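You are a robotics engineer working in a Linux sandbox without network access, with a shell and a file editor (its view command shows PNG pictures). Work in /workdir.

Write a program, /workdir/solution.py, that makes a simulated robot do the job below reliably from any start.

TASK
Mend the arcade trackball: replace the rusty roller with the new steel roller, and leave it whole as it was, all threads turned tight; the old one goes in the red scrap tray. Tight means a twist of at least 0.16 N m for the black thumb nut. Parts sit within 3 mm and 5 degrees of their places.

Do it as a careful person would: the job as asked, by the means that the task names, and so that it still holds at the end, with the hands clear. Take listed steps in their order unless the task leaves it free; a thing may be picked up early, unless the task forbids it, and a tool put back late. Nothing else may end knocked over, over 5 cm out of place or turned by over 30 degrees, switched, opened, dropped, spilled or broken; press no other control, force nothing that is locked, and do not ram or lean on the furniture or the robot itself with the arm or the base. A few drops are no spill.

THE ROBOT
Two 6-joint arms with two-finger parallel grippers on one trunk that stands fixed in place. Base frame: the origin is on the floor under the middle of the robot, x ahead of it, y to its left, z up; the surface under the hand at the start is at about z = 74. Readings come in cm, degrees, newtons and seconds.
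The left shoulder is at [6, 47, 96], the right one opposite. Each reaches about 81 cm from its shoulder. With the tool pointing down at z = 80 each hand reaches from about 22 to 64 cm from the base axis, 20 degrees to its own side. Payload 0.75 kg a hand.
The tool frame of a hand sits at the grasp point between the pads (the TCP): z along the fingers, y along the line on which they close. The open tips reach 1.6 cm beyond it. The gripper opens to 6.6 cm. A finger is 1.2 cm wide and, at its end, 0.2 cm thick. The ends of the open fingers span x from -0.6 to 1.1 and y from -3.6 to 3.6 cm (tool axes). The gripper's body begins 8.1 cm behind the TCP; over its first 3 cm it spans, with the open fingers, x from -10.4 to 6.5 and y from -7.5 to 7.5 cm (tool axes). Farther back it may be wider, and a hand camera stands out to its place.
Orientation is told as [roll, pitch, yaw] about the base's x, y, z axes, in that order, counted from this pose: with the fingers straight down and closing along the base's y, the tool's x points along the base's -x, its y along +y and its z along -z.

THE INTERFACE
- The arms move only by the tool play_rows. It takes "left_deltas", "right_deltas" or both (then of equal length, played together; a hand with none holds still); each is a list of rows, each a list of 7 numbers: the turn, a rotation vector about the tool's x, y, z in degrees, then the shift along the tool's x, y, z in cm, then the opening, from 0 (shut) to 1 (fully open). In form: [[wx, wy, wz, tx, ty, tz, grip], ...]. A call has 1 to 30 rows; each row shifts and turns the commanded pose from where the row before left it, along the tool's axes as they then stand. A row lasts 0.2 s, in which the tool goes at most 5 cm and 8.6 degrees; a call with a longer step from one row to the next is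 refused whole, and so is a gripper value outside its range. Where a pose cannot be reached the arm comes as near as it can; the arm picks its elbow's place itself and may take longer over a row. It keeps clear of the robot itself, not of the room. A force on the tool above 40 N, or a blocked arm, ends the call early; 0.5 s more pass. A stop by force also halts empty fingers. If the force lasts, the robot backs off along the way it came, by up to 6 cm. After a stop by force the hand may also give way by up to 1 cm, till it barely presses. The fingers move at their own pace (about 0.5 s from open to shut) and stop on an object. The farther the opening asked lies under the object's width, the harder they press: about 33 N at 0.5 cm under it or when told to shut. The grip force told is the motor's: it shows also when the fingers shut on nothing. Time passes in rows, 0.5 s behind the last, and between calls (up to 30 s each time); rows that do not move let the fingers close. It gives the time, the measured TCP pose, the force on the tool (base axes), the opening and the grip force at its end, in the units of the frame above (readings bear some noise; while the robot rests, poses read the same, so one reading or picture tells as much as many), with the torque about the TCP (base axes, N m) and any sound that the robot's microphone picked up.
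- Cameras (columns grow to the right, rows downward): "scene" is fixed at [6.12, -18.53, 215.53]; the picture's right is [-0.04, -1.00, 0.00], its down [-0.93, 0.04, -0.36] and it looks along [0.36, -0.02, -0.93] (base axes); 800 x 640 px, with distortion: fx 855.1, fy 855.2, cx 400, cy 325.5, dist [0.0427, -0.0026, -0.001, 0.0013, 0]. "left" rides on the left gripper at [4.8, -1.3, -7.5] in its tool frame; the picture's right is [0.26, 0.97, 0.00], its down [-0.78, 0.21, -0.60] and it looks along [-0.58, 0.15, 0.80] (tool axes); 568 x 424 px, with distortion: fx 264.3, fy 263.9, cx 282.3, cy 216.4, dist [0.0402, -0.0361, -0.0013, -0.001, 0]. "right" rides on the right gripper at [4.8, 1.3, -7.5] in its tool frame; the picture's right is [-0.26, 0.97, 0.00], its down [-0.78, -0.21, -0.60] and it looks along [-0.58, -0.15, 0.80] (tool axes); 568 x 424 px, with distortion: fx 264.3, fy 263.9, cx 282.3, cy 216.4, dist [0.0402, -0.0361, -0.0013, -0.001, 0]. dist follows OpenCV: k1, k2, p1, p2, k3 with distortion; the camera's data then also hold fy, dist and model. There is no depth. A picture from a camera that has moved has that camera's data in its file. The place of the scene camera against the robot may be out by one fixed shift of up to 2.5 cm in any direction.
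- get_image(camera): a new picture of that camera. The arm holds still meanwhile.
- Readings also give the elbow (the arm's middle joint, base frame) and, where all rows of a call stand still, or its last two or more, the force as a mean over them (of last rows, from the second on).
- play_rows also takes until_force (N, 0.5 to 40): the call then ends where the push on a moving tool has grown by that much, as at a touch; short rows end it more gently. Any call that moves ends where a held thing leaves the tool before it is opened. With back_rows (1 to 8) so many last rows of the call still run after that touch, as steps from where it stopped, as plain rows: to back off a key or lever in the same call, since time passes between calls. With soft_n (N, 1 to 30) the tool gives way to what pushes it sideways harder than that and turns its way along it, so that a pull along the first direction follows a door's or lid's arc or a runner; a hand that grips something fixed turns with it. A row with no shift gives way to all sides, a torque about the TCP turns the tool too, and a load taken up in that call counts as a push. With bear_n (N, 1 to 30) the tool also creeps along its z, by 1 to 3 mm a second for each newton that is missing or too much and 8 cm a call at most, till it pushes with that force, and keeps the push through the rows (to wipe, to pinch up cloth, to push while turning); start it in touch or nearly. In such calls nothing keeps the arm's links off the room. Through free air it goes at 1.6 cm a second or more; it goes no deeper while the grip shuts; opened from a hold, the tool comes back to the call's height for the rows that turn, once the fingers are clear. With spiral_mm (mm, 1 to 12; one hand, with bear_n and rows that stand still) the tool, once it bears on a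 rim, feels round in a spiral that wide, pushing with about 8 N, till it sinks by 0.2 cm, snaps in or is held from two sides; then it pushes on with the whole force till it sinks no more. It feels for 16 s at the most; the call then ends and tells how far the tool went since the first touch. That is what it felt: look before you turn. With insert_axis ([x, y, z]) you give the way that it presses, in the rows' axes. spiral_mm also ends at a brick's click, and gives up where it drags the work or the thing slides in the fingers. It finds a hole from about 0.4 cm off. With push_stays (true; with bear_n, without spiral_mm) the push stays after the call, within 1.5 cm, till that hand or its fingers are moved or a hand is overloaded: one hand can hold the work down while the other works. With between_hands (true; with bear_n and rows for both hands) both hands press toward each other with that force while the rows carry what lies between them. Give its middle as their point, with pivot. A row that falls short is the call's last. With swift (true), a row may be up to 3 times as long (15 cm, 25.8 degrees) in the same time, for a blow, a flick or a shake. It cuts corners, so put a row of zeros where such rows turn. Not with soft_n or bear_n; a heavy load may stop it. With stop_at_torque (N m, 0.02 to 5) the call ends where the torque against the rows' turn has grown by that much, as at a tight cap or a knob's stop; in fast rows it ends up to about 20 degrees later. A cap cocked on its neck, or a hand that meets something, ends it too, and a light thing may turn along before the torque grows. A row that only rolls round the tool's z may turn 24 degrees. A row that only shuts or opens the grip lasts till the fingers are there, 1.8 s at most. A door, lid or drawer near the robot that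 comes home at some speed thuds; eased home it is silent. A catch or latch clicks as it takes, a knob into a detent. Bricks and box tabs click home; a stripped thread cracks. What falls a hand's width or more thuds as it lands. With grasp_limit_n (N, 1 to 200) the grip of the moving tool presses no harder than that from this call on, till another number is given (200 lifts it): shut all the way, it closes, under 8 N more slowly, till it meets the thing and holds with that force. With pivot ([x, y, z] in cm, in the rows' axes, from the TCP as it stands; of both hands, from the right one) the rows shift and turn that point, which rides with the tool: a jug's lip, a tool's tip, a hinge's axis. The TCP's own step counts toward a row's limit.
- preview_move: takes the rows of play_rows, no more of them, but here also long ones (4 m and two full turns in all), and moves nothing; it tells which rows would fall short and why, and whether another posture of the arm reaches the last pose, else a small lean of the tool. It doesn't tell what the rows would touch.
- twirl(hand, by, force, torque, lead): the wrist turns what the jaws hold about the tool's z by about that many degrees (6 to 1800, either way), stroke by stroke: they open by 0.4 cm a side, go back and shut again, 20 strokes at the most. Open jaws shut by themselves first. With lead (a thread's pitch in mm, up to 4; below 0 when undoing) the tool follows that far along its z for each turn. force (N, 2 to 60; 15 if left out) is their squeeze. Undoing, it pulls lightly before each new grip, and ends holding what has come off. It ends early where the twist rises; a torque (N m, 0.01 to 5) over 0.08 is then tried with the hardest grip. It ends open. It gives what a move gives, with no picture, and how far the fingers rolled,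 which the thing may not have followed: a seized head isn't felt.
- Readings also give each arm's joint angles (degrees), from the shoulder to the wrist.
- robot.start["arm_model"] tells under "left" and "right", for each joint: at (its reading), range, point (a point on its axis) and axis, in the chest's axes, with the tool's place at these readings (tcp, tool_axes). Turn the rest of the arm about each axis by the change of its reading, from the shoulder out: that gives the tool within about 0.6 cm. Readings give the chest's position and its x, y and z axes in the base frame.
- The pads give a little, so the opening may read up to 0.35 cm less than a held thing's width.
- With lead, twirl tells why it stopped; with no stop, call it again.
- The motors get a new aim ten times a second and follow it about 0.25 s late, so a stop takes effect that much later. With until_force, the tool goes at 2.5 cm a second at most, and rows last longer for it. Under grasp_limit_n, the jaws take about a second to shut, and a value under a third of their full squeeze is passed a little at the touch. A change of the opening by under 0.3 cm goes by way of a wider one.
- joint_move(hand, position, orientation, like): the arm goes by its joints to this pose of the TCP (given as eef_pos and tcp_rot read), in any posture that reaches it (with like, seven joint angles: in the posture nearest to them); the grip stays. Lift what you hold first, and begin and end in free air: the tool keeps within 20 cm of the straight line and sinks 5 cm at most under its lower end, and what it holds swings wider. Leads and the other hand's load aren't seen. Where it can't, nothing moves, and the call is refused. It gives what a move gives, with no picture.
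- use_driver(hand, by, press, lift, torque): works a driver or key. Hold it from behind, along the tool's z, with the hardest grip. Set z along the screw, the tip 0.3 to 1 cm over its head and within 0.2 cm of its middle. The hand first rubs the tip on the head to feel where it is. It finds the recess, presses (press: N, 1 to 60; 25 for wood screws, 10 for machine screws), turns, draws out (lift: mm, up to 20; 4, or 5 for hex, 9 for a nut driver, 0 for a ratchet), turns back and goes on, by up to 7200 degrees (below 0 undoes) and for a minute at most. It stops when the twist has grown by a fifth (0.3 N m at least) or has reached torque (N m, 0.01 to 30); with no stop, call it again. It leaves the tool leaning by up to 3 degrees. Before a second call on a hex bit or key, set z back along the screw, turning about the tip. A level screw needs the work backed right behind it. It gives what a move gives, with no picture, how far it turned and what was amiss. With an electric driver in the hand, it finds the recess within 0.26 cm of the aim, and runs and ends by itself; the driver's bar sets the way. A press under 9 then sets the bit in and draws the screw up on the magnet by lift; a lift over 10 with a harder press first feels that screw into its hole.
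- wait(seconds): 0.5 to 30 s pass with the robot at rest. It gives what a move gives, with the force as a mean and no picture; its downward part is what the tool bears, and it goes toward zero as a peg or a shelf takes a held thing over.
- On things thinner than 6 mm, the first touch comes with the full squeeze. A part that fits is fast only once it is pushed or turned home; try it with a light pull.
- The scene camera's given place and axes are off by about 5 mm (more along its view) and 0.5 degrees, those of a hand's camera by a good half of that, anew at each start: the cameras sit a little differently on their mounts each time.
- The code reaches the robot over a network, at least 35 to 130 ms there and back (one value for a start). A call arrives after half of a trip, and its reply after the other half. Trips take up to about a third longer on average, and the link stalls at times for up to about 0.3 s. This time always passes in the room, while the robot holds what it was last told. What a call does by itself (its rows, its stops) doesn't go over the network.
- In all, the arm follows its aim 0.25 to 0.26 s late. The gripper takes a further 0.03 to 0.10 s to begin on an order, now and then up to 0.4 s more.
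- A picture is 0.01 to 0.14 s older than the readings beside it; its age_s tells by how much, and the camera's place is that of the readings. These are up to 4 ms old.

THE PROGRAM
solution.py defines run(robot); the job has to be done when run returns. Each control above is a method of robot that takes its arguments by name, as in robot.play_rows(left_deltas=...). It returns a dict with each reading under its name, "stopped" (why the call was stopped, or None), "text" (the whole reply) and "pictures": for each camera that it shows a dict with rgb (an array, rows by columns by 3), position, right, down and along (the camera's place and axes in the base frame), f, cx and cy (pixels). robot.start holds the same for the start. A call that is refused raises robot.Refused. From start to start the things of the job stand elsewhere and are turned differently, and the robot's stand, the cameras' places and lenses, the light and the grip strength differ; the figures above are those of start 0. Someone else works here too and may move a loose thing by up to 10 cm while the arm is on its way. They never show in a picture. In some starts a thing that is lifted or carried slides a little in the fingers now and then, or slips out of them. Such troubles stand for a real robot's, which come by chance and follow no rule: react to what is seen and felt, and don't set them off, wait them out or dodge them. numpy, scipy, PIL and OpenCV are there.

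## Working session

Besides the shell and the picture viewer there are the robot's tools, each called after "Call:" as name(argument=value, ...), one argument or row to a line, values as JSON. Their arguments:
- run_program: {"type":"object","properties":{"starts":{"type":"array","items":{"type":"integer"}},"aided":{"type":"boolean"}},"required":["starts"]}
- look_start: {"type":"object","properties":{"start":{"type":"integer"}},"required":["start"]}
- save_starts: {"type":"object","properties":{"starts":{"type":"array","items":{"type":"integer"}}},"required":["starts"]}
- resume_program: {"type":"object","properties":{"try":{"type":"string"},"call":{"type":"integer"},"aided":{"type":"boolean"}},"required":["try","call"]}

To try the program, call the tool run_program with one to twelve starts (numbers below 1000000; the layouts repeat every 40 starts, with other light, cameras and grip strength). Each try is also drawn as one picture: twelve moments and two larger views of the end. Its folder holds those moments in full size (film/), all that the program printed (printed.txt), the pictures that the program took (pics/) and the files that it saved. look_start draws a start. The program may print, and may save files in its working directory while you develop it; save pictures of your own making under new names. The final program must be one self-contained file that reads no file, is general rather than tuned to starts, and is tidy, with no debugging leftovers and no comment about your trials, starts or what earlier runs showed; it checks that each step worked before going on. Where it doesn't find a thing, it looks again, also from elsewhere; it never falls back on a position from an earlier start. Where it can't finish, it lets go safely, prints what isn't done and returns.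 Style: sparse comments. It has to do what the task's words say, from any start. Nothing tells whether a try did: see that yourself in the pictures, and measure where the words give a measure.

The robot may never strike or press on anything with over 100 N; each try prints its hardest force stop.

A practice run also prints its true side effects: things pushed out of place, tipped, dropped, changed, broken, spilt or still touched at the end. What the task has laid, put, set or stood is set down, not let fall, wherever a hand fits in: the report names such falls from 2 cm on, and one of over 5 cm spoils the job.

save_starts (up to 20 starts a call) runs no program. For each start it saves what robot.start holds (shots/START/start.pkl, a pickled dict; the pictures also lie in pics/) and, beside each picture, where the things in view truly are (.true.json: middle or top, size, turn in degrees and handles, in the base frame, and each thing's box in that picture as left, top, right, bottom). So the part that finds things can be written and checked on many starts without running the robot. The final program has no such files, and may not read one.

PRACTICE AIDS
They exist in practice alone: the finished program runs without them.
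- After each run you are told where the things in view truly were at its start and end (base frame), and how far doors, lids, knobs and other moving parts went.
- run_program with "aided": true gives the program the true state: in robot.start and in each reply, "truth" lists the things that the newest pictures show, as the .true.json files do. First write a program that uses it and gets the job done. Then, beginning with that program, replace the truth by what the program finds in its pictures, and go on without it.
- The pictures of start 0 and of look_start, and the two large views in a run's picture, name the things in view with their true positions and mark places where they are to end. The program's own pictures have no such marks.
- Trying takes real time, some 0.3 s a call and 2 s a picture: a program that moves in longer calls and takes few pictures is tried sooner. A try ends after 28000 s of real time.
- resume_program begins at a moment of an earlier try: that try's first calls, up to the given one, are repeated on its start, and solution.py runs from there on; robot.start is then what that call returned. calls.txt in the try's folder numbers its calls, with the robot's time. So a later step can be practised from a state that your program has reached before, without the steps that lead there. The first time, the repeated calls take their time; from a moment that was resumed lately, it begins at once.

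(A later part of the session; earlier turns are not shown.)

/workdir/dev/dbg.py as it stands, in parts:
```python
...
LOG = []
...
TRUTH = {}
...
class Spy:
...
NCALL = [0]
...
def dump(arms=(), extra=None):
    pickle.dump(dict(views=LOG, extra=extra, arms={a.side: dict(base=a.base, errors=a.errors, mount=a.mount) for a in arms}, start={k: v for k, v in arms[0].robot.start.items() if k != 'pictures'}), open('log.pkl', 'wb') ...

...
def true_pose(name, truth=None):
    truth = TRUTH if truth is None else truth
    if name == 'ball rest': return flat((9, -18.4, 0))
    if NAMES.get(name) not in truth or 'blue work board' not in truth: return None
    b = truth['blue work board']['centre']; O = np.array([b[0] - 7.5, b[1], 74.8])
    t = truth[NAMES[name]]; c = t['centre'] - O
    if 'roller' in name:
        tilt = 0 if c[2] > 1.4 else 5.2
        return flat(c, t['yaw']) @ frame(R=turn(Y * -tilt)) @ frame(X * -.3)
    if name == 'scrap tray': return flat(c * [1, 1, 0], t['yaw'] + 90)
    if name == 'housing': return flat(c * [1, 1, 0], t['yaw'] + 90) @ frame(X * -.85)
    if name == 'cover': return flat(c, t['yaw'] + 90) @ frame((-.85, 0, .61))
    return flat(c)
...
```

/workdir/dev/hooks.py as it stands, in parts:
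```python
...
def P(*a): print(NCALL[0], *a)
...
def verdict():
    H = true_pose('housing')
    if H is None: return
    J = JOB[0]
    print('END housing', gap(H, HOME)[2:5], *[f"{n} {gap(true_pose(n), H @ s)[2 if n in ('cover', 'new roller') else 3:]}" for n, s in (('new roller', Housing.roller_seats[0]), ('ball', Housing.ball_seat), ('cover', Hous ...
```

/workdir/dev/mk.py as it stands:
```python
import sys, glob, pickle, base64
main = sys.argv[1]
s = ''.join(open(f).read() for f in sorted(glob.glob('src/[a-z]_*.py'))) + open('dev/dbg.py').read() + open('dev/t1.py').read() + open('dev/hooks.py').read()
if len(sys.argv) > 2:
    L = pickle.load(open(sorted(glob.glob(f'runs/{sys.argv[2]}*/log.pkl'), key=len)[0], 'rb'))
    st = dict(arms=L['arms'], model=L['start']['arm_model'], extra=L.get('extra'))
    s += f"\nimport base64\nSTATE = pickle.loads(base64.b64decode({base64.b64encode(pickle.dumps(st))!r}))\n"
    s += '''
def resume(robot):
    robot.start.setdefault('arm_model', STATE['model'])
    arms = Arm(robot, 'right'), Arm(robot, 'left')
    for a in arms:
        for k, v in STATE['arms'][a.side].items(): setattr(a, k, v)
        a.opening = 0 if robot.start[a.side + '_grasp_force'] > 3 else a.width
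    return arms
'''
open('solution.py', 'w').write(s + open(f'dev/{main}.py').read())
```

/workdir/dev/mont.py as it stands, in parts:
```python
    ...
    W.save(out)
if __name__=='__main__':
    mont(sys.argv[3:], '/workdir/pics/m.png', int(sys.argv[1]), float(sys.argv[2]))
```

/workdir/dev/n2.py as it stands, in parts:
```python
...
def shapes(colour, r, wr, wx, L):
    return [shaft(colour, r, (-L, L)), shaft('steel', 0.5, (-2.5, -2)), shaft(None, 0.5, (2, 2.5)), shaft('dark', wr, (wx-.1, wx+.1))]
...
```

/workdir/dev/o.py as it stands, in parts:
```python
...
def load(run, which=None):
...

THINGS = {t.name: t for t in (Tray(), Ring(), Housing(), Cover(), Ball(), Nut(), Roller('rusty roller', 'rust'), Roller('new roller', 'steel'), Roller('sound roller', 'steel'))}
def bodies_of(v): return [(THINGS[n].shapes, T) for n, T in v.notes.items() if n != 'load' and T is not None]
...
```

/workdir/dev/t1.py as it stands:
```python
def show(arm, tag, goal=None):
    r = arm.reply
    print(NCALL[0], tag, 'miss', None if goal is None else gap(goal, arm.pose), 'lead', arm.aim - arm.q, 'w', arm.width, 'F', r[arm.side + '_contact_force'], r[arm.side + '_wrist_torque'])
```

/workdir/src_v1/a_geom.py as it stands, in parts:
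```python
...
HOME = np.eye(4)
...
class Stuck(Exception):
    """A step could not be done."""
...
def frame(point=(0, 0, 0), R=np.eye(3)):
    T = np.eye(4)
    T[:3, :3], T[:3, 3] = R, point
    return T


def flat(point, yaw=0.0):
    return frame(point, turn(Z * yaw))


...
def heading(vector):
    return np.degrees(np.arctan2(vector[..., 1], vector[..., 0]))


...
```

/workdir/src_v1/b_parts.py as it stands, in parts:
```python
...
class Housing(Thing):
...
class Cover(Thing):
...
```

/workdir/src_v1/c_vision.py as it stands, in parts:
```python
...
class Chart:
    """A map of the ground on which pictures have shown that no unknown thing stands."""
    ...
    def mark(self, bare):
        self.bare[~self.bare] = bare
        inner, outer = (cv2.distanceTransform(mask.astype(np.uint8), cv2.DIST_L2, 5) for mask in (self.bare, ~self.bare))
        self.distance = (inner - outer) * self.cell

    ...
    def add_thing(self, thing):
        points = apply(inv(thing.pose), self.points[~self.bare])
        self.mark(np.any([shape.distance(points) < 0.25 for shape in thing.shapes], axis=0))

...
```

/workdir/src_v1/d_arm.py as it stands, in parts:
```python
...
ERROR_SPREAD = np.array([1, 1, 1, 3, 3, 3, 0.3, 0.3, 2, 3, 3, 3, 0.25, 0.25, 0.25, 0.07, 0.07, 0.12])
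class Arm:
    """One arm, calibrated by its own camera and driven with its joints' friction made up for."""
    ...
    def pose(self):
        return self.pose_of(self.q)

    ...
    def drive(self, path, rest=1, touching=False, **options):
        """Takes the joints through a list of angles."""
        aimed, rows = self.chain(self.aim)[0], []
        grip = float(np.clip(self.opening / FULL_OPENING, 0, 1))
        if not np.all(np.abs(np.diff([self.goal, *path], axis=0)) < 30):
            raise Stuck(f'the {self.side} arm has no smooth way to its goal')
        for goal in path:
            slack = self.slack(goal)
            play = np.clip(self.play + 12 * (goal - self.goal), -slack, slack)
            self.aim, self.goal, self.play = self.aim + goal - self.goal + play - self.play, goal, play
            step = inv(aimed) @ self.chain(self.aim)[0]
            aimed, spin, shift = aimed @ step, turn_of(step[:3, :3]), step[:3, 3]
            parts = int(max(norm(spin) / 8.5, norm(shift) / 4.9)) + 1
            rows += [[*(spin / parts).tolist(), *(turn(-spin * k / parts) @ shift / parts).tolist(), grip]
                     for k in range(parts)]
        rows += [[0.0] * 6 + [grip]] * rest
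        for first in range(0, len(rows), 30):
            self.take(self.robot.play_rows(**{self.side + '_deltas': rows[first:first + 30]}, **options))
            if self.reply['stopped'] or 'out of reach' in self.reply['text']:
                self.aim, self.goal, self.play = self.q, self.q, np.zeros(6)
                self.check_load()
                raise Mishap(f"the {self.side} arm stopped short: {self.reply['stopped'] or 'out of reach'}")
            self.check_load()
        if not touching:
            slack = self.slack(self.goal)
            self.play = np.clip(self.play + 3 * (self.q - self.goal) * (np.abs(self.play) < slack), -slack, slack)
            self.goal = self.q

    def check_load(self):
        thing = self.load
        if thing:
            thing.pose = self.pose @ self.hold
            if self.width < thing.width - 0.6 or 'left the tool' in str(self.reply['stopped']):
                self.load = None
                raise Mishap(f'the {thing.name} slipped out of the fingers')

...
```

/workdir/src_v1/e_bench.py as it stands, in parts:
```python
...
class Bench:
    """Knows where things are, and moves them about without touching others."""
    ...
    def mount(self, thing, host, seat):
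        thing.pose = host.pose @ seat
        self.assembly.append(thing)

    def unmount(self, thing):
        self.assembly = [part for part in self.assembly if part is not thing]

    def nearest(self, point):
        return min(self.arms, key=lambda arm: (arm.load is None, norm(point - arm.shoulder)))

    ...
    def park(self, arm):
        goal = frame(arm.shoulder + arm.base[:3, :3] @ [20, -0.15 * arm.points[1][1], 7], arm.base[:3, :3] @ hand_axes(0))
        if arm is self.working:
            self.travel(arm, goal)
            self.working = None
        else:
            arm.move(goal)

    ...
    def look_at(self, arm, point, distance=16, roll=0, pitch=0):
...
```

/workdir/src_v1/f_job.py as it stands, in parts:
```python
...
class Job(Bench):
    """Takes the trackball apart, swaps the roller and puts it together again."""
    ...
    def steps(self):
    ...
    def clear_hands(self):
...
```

View /workdir/pics/m.png

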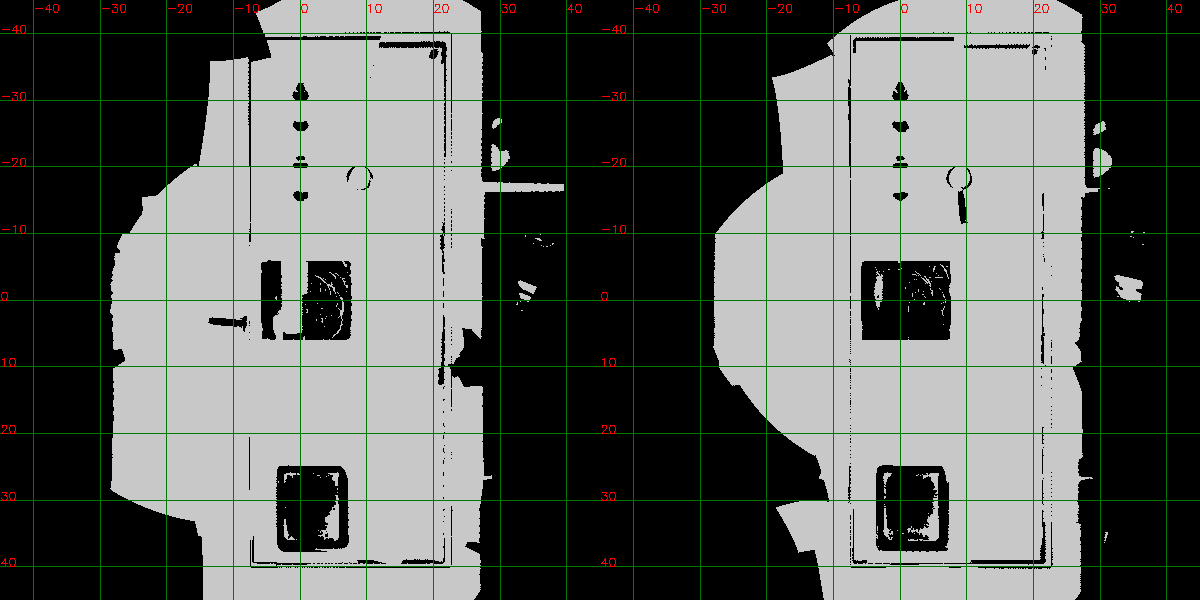

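```bash
cd /workdir && cat > dev/fake.py <<'EOF'
"""kinematic stand-in: checks planning only. usage: fake.py start..."""
exec(open('/workdir/dev/o.py').read())
import json, types
BARE = np.load('/workdir/pics/bare_032_start8.npy') | np.load('/workdir/pics/bare_032_start37.npy')
OUT = []; STAT = {}
def drive(self, path, rest=1, touching=False, **o):
    if not np.all(np.abs(np.diff([self.goal, *path], axis=0)) < 30): raise Stuck('no smooth way')
    for q in path:
        m = min((q - self.limits[:, 0]).min(), (self.limits[:, 1] - q).min())
        if m < STAT['limit'][0]: STAT['limit'] = (round(m, 1), int(np.argmin(np.minimum(q - self.limits[:, 0], self.limits[:, 1] - q))), STAT['step'])
        STAT['rows'] += 1
    if path: self.q = self.goal = self.aim = path[-1]
    self.support = 0; self.torque = 0.4 if JOB.turns < .3 and STAT['step'] == 8 else 0
    self.width = self.opening if self.opening > 0 else WIDTH[0]
    self.check_load()
Arm.drive = drive
Arm.look = lambda self: types.SimpleNamespace(outline=lambda *a: ([],))
Bench.track = lambda *a: True
Bench.check_hold = lambda *a: None
def find(self, thing, guesses=None):
    point = thing.pose[:3, 3]; arm = self.nearest(point)
    return [self.look_at(arm, point, 13 + thing.shapes[0].half.max(), roll) for roll in (70, 0, -70)]
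Bench.find = find
WIDTH = [0]
_reach = Bench.reach_for
def reach_for(self, arm, thing, *a):
    WIDTH[0] = thing.width; return _reach(self, arm, thing, *a)
Bench.reach_for = reach_for
_choose = Bench.choose
def choose(self, t, *c):
    o = _choose(self, t, *c)
    if t is not self.nut or len(c) > 1: OUT.append(f"{t.name.split()[t is self.nut]}:{o[0].side[0]}" + '/'.join('%.0f' % x.ravel()[sum(c).argmin()] for x in c))
    return o
Bench.choose = choose
_spot = Bench.free_spot
def free_spot(self, *a, **k):
    o = _spot(self, *a, **k); OUT.append('@%.0f,%.0f' % tuple(o[:2, 3])); return o
Bench.free_spot = free_spot
def comes_free(self, arm):
    if STAT['step'] == 1:
        self.unmount(self.nut); arm.load = self.nut; return True
    return False
Job.comes_free = comes_free
def colour_at(views, colour, points): return np.array([points[:, 0].mean() < 0], float)
def setup(n, seed=0):
    global JOB
    start = pickle.load(open(f'/workdir/shots/{n}/start.pkl', 'rb'))
    truth = {t['name']: t for f in glob.glob(f'/workdir/shots/{n}/pics/*true.json') for t in json.load(open(f))['things'] if 'centre' in t}
    JOB = J = Job(types.SimpleNamespace(start=start))
    b = truth['blue work board']['centre']; rng = np.random.default_rng(seed * 100 + n)
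    for a in J.arms: a.base = frame(-np.array([b[0] - 7.5, b[1], 74.8])); a.errors = rng.normal(size=18) * ERROR_SPREAD * np.r_[[.4] * 3, [.8] * 3, [.3] * 12] * (seed > 0)
    J.housing.pose = HOME; J.mount(J.ball, J.housing, Housing.ball_seat); J.mount(J.cover, J.housing, Housing.cover_seat); J.mount(J.nut, J.cover, Cover.nut_seat)
    J.board.pose = flat((7.5, 0, 0)); J.tray.pose = flat((1.5, 31, 0)); J.ring.pose = flat((9, -18.5, 0)); J.new.pose = true_pose('new roller', truth)
    J.chart = Chart(J.ground); J.chart.mark(BARE.ravel())
    for t in (J.housing, J.tray, J.ring, J.new):
        if t.pose is not None: J.chart.add_thing(t)
    OUT.clear(); STAT.update(limit=(99,), rows=0, step=0)
    return J
if __name__ == '__main__':
    seed = int(sys.argv[1])
    for n in map(int, sys.argv[2:]):
        J = setup(n, seed); t0 = time.time()
        if J.new.pose is None: print(n, 'roller hidden'); continue
        p = '(%.0f,%.0f,%.1f,y%.0f)' % (*J.new.pose[:3, 3], heading(J.new.pose[:3, 0]))
        try:
            for a in J.arms: J.park(a)
            J.find(J.new)
            for STAT['step'], (name, f) in list(enumerate(J.steps()))[1:]: f()
            J.clear_hands()
        except Stuck as e: OUT.append('STUCK ' + str(e))
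        print(n, p, *OUT, STAT['limit'], STAT['rows'], flush=True)
EOF
time python3 dev/fake.py 0 0 8
```

```text
0 (1,-24,0.9,y-55) @6,-11 @-17,0 cover:r1/1 ball:r0/0 @-15,14 rusty:r1/7 rusty:l4/3 new:r8/12 ball:r0/0 cover:r1/1 nut:r9/9 (np.float64(8.9), 1, 4) 2736
8 (9,-14,1.3,y82) @3,-11 @9,-30 cover:r1/0 @12,-11 new:r3/3 ball:r0/0 @-11,14 rusty:r1/7 rusty:l4/3 new:r9/1 ball:r0/0 cover:r0/1 nut:r0/0 (np.float64(10.4), 1, 4) 2808
real	0m31.272s
user	0m44.638s
sys	0m1.187s
```

```bash
cd /workdir && sed -i 's/STAT\[.limit.\] = (round(m, 1)/STAT["limit"] = (int(m)/' dev/fake.py && export OMP_NUM_THREADS=1 OPENBLAS_NUM_THREADS=1 && (python3 dev/fake.py 0 $(seq 1 19) > /tmp/f1.txt 2>&1 & python3 dev/fake.py 0 $(seq 20 39) > /tmp/f2.txt 2>&1; wait) ; cat /tmp/f1.txt /tmp/f2.txt
```

```text
1 (4,-20,0.9,y-57) @5,-11 @-17,0 cover:r1/1 @5,-24 new:r4/4 ball:r4/2 @-24,13 rusty:r7/4 rusty:l4/3 new:r8/1 ball:r2/4 cover:r1/1 nut:r18/18 (6, 1, 4) 2799
2 (-11,-8,0.1,y159) @6,-11 @9,-30 cover:r1/0 ball:r0/0 @-11,9 rusty:r1/7 rusty:l4/3 new:r7/1 ball:r0/0 cover:r0/1 nut:r6/6 (10, 1, 4) 2632
3 (-10,-19,0.1,y103) @5,-11 @9,-30 cover:r1/0 ball:r4/2 @-11,4 rusty:r1/7 rusty:l4/3 new:r12/4 ball:r2/4 cover:r0/1 nut:r18/18 (10, 1, 3) 2685
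4 (5,-17,0.9,y45) @2,-11 @9,-30 cover:r1/0 @9,-11 new:r6/5 ball:r4/2 @-11,4 rusty:r1/7 rusty:l4/3 new:r9/6 ball:r2/4 cover:r0/1 nut:r18/18 (7, 1, 3) 2798
5 (-2,-14,0.9,y-144) @5,-11 @9,-30 cover:r1/0 ball:r4/2 @-11,4 rusty:r1/7 rusty:l4/3 new:r42/4 ball:r2/4 cover:r0/1 nut:r18/18 (10, 1, 3) 2670
6 (-5,-12,0.9,y95) @9,-10 @9,-30 cover:r1/0 ball:r0/0 @-11,14 rusty:r1/7 rusty:l4/3 new:r11/2 ball:r0/0 cover:r0/1 nut:r0/0 (10, 1, 4) 2699
7 (4,-15,0.9,y100) @-2,-11 @9,-30 cover:r1/0 @-11,-15 new:r3/3 ball:r4/2 @-11,4 rusty:r1/7 rusty:l4/3 new:r9/1 ball:r2/4 cover:r0/1 nut:r18/18 (10, 1, 3) 2798
8 (9,-14,1.3,y82) @3,-11 @9,-30 cover:r1/0 @12,-11 new:r3/3 ball:r0/0 @-11,14 rusty:r1/7 rusty:l4/3 new:r9/1 ball:r0/0 cover:r0/1 nut:r0/0 (10, 1, 4) 2808
9 (-1,10,0.9,y-18) @5,-11 @9,-30 cover:r1/0 ball:r4/2 @-11,4 rusty:r1/7 rusty:l4/3 @-11,4 new:l4/4 new:r7/1 ball:r2/4 cover:r0/1 nut:r18/18 (10, 1, 3) 2893
10 (14,5,0.9,y-131) @12,-3 @0,15 cover:r1/1 ball:r0/0 @-11,24 rusty:r1/7 rusty:l4/4 new:r16/17 ball:r0/0 cover:r1/1 nut:r0/0 (7, 1, 5) 2696
11 (-11,3,0.1,y-170) @5,-11 @9,-30 cover:r1/0 ball:r4/2 @-17,0 rusty:r1/6 rusty:l4/3 new:r7/1 ball:r2/4 cover:r0/1 nut:r18/18 (10, 1, 3) 2682
12 (-2,-10,0.9,y-84) @5,-11 @9,-30 cover:r1/0 ball:r4/2 @-11,4 rusty:r1/7 rusty:l4/3 new:r7/1 ball:r2/4 cover:r0/1 nut:r18/18 (10, 1, 3) 2677
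13 (8,10,0.9,y-92) @6,-11 @9,-30 cover:r1/0 ball:r0/0 @-11,9 rusty:r1/7 rusty:l4/3 @-11,9 new:l45/26 new:r7/1 ball:r0/0 cover:r0/1 nut:r6/6 (6, 1, 5) 2835
14 (-11,0,0.1,y-169) @5,-11 @9,-30 cover:r1/0 ball:r5/2 @-17,8 rusty:r1/6 rusty:l4/3 new:r7/1 ball:r2/5 cover:r0/1 nut:r18/18 (7, 1, 4) 2703
15 (-11,3,0.1,y37) @5,-11 @9,-30 cover:r1/0 ball:r5/2 @-17,8 rusty:r1/6 rusty:l4/3 new:r10/1 ball:r2/5 cover:r0/1 nut:r18/18 (7, 1, 4) 2734
16 (4,-10,0.9,y37) @-3,-11 @9,-30 cover:r1/0 ball:r5/2 @-11,4 rusty:r1/7 rusty:l4/3 new:r3/12 ball:r2/5 cover:r0/1 nut:r18/18 (10, 1, 3) 2716
17 (11,-15,0.9,y110) @4,-11 @9,-30 cover:r1/0 @12,-11 new:r4/14 ball:r5/2 @-11,4 rusty:r1/7 rusty:l4/3 new:r15/2 ball:r2/5 cover:r0/1 nut:r18/18 (6, 1, 5) 2773
18 (-7,-15,0.7,y177) @6,-11 @9,-30 cover:r1/0 ball:r0/0 @-11,9 rusty:r1/7 rusty:l4/3 new:r6/12 ball:r0/0 cover:r0/1 nut:r6/6 (10, 1, 4) 2628
19 (-3,-22,0.9,y-153) @5,-11 @9,-30 cover:r1/0 ball:r4/2 @-11,4 rusty:r1/7 rusty:l4/3 new:r0/7 ball:r2/4 cover:r0/1 nut:r18/18 (10, 1, 3) 2677
20 (7,-17,1.3,y136) @2,-11 @9,-30 cover:r1/0 @-2,-35 new:r4/4 ball:r4/2 @-11,4 rusty:r1/7 rusty:l4/3 new:r7/1 ball:r2/4 cover:r0/1 nut:r18/18 (10, 1, 3) 2799
21 (8,-12,0.9,y-18) @0,-11 @9,-30 cover:r1/0 @8,-11 new:r3/3 ball:r4/2 @-11,4 rusty:r1/7 rusty:l4/3 new:r9/1 ball:r2/4 cover:r0/1 nut:r18/18 (10, 1, 3) 2795
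22 (12,-1,0.9,y-94) @6,-11 @9,-30 cover:r1/0 ball:r0/0 @-11,9 rusty:r1/7 rusty:l4/3 new:r34/16 ball:r0/0 cover:r0/1 nut:r6/6 (6, 1, 5) 2645
23 (1,-24,0.9,y-77) @4,-11 @-17,0 cover:r1/1 ball:r4/4 @-22,13 rusty:r1/6 rusty:l4/3 new:r8/1 ball:r4/4 cover:r1/1 nut:r21/21 (7, 1, 4) 2624
24 (-3,-11,0.9,y0) @6,-11 @9,-30 cover:r1/0 ball:r0/0 @-15,14 rusty:r1/7 rusty:l4/3 new:r10/1 ball:r0/0 cover:r0/1 nut:r9/9 (8, 1, 4) 2777
25 (-5,-26,0.9,y87) @6,-11 @9,-30 cover:r1/0 ball:r3/2 @-11,4 rusty:r1/7 rusty:l4/3 new:r23/2 ball:r2/3 cover:r0/1 nut:r18/18 (10, 1, 3) 2689
26 (2,-18,0.9,y-102) @4,-11 @10,-30 cover:r1/0 @-11,-18 new:r2/1 ball:r4/4 @-15,9 rusty:r1/7 rusty:l4/3 new:r7/1 ball:r4/4 cover:r0/1 nut:r21/21 (8, 1, 4) 2709
27 (-1,-23,0.9,y-156) @5,-11 @10,-30 cover:r1/0 ball:r4/2 @-11,4 rusty:r1/7 rusty:l4/3 new:r1/8 ball:r2/4 cover:r0/1 nut:r18/18 (10, 1, 3) 2685
28 (-6,-24,0.9,y-118) @5,-11 @9,-30 cover:r1/0 ball:r4/2 @-11,4 rusty:r1/7 rusty:l4/3 new:r46/12 ball:r2/4 cover:r0/1 nut:r18/18 (10, 1, 3) 2683
29 (-4,-26,0.9,y-177) @5,-11 @9,-30 cover:r1/0 ball:r5/2 @-11,4 rusty:r1/7 rusty:l4/3 new:r6/1 ball:r2/5 cover:r0/1 nut:r18/18 (10, 1, 3) 2708
30 (13,-8,0.9,y109) @6,-11 @9,-30 cover:r1/0 ball:r0/0 @-11,9 rusty:r1/7 rusty:l4/3 new:r16/2 ball:r0/0 cover:r0/1 nut:r6/6 (9, 1, 5) 2640
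31 (11,-12,0.9,y162) @3,-11 @9,-30 cover:r1/0 @11,-12 new:r8/8 ball:r0/0 @-15,14 rusty:r1/7 rusty:l4/3 new:r10/9 ball:r0/0 cover:r0/1 nut:r9/9 (7, 1, 3) 2844
32 (-5,-23,0.7,y-167) @5,-11 @9,-30 cover:r1/0 ball:r4/2 @-11,4 rusty:r1/7 rusty:l4/3 new:r7/2 ball:r2/4 cover:r0/1 nut:r18/18 (10, 1, 3) 2678
33 (-6,-24,0.9,y-57) @5,-11 @9,-30 cover:r1/0 ball:r4/2 @-11,4 rusty:r1/7 rusty:l4/3 new:r67/12 ball:r2/4 cover:r0/1 nut:r18/18 (10, 1, 3) 2711
34 (7,-22,0.9,y-175) @5,-11 @-17,0 cover:r1/1 @7,-25 new:r3/3 ball:r5/2 @-24,13 rusty:r7/4 rusty:l4/3 new:r6/1 ball:r2/5 cover:r1/1 nut:r18/18 (6, 1, 4) 2795
35 (12,-13,0.9,y111) @4,-11 @9,-30 cover:r1/0 @12,-11 new:r8/14 ball:r4/2 @-11,4 rusty:r1/7 rusty:l4/3 new:r15/2 ball:r2/4 cover:r0/1 nut:r18/18 (6, 1, 5) 2778
36 (11,7,0.9,y-108) @6,-11 @9,-30 cover:r1/0 ball:r0/0 @-11,9 rusty:r1/7 rusty:l4/3 @-11,9 new:r77/31 new:r7/1 ball:r0/0 cover:r0/1 nut:r6/6 (4, 1, 5) 2771
37 (-11,3,0.1,y6) @5,-11 @9,-30 cover:r1/0 ball:r4/2 @-18,3 rusty:r1/6 rusty:l4/3 new:r9/1 ball:r2/4 cover:r0/1 nut:r18/18 (10, 1, 3) 2700
38 (4,-22,0.9,y158) @5,-11 @-17,0 cover:r1/1 @6,-24 new:r1/1 ball:r4/2 @-24,13 rusty:r7/4 rusty:l4/3 new:r7/1 ball:r2/4 cover:r1/1 nut:r18/18 (6, 1, 4) 2792
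39 (5,-21,0.9,y-147) @5,-11 @-17,0 cover:r1/1 @7,-26 new:r0/1 ball:r4/2 @-24,13 rusty:r7/4 rusty:l4/3 new:r6/1 ball:r2/4 cover:r1/1 nut:r18/18 (6, 1, 4) 2795
```

```bash
cd /workdir && cat > dev/m20.py <<'EOF'

import time, traceback, zlib
_run = run
_steps = Job.steps
T0 = time.time()
def snapshot(job, k):
    robot, chart = job.robot, job.chart
    job.robot = job.right.robot = job.left.robot = None; job.chart = np.packbits(chart.bare)
    for a in job.arms: a.reply = {k: v for k, v in a.reply.items() if k not in ('pictures', 'truth')}
    d = {n: (('thing', vars(v)) if isinstance(v, Thing) else ('arm', dict(vars(v), load=None)) if isinstance(v, Arm) and n != 'working' else ('raw', v)) for n, v in vars(job).items() if n not in ('arms', 'things', 'assembly', 'working', 'robot')}
    d = dict(d=d, assembly=[t.name for t in job.assembly], working=job.working and job.working.side, truth=dict(TRUTH), n=NCALL[0], k=k)
    open(f'state_{k}_{NCALL[0]}.bin', 'wb').write(zlib.compress(pickle.dumps(d)))
    job.robot = job.right.robot = job.left.robot = robot; job.chart = chart
def steps(job):
    def timed(k, f):
        f(); P('t %.0f sim %.0f' % (time.time() - T0, job.right.reply['time'])); snapshot(job, k + 1)
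    return [(n, lambda k=k, f=f: timed(k, f)) for k, (n, f) in enumerate(_steps(job))][STEPS]
STEPS = slice(None)
Job.steps = steps
def run(robot):
    robot = Spy(robot)
    try: _run(robot)
    except Exception: print(traceback.format_exc()[-900:])
    dump(JOB[0].arms)
    print('.' * 0 + ' ' * 1500); print(*NOTES, sep='\n'); verdict()
    print('calls', NCALL[0], 'pics', len(LOG), 'real %.0f cpu %.0f' % (time.time() - T0, time.process_time()), 'sim', JOB[0].right.reply['time'])
NOTES = []
import builtins
def print(*a, **k):
    if a and str(a[0]).startswith(('Trying', 'Stopped', 'The hands', 'Traceback', '  !')): NOTES.append(f'[{NCALL[0]}] ' + ' '.join(map(str, a))[:200])
    builtins.print(*a, **k)
EOF
python3 dev/mk.py m20 && python3 -c "import solution"
```

```text
(no output)
```

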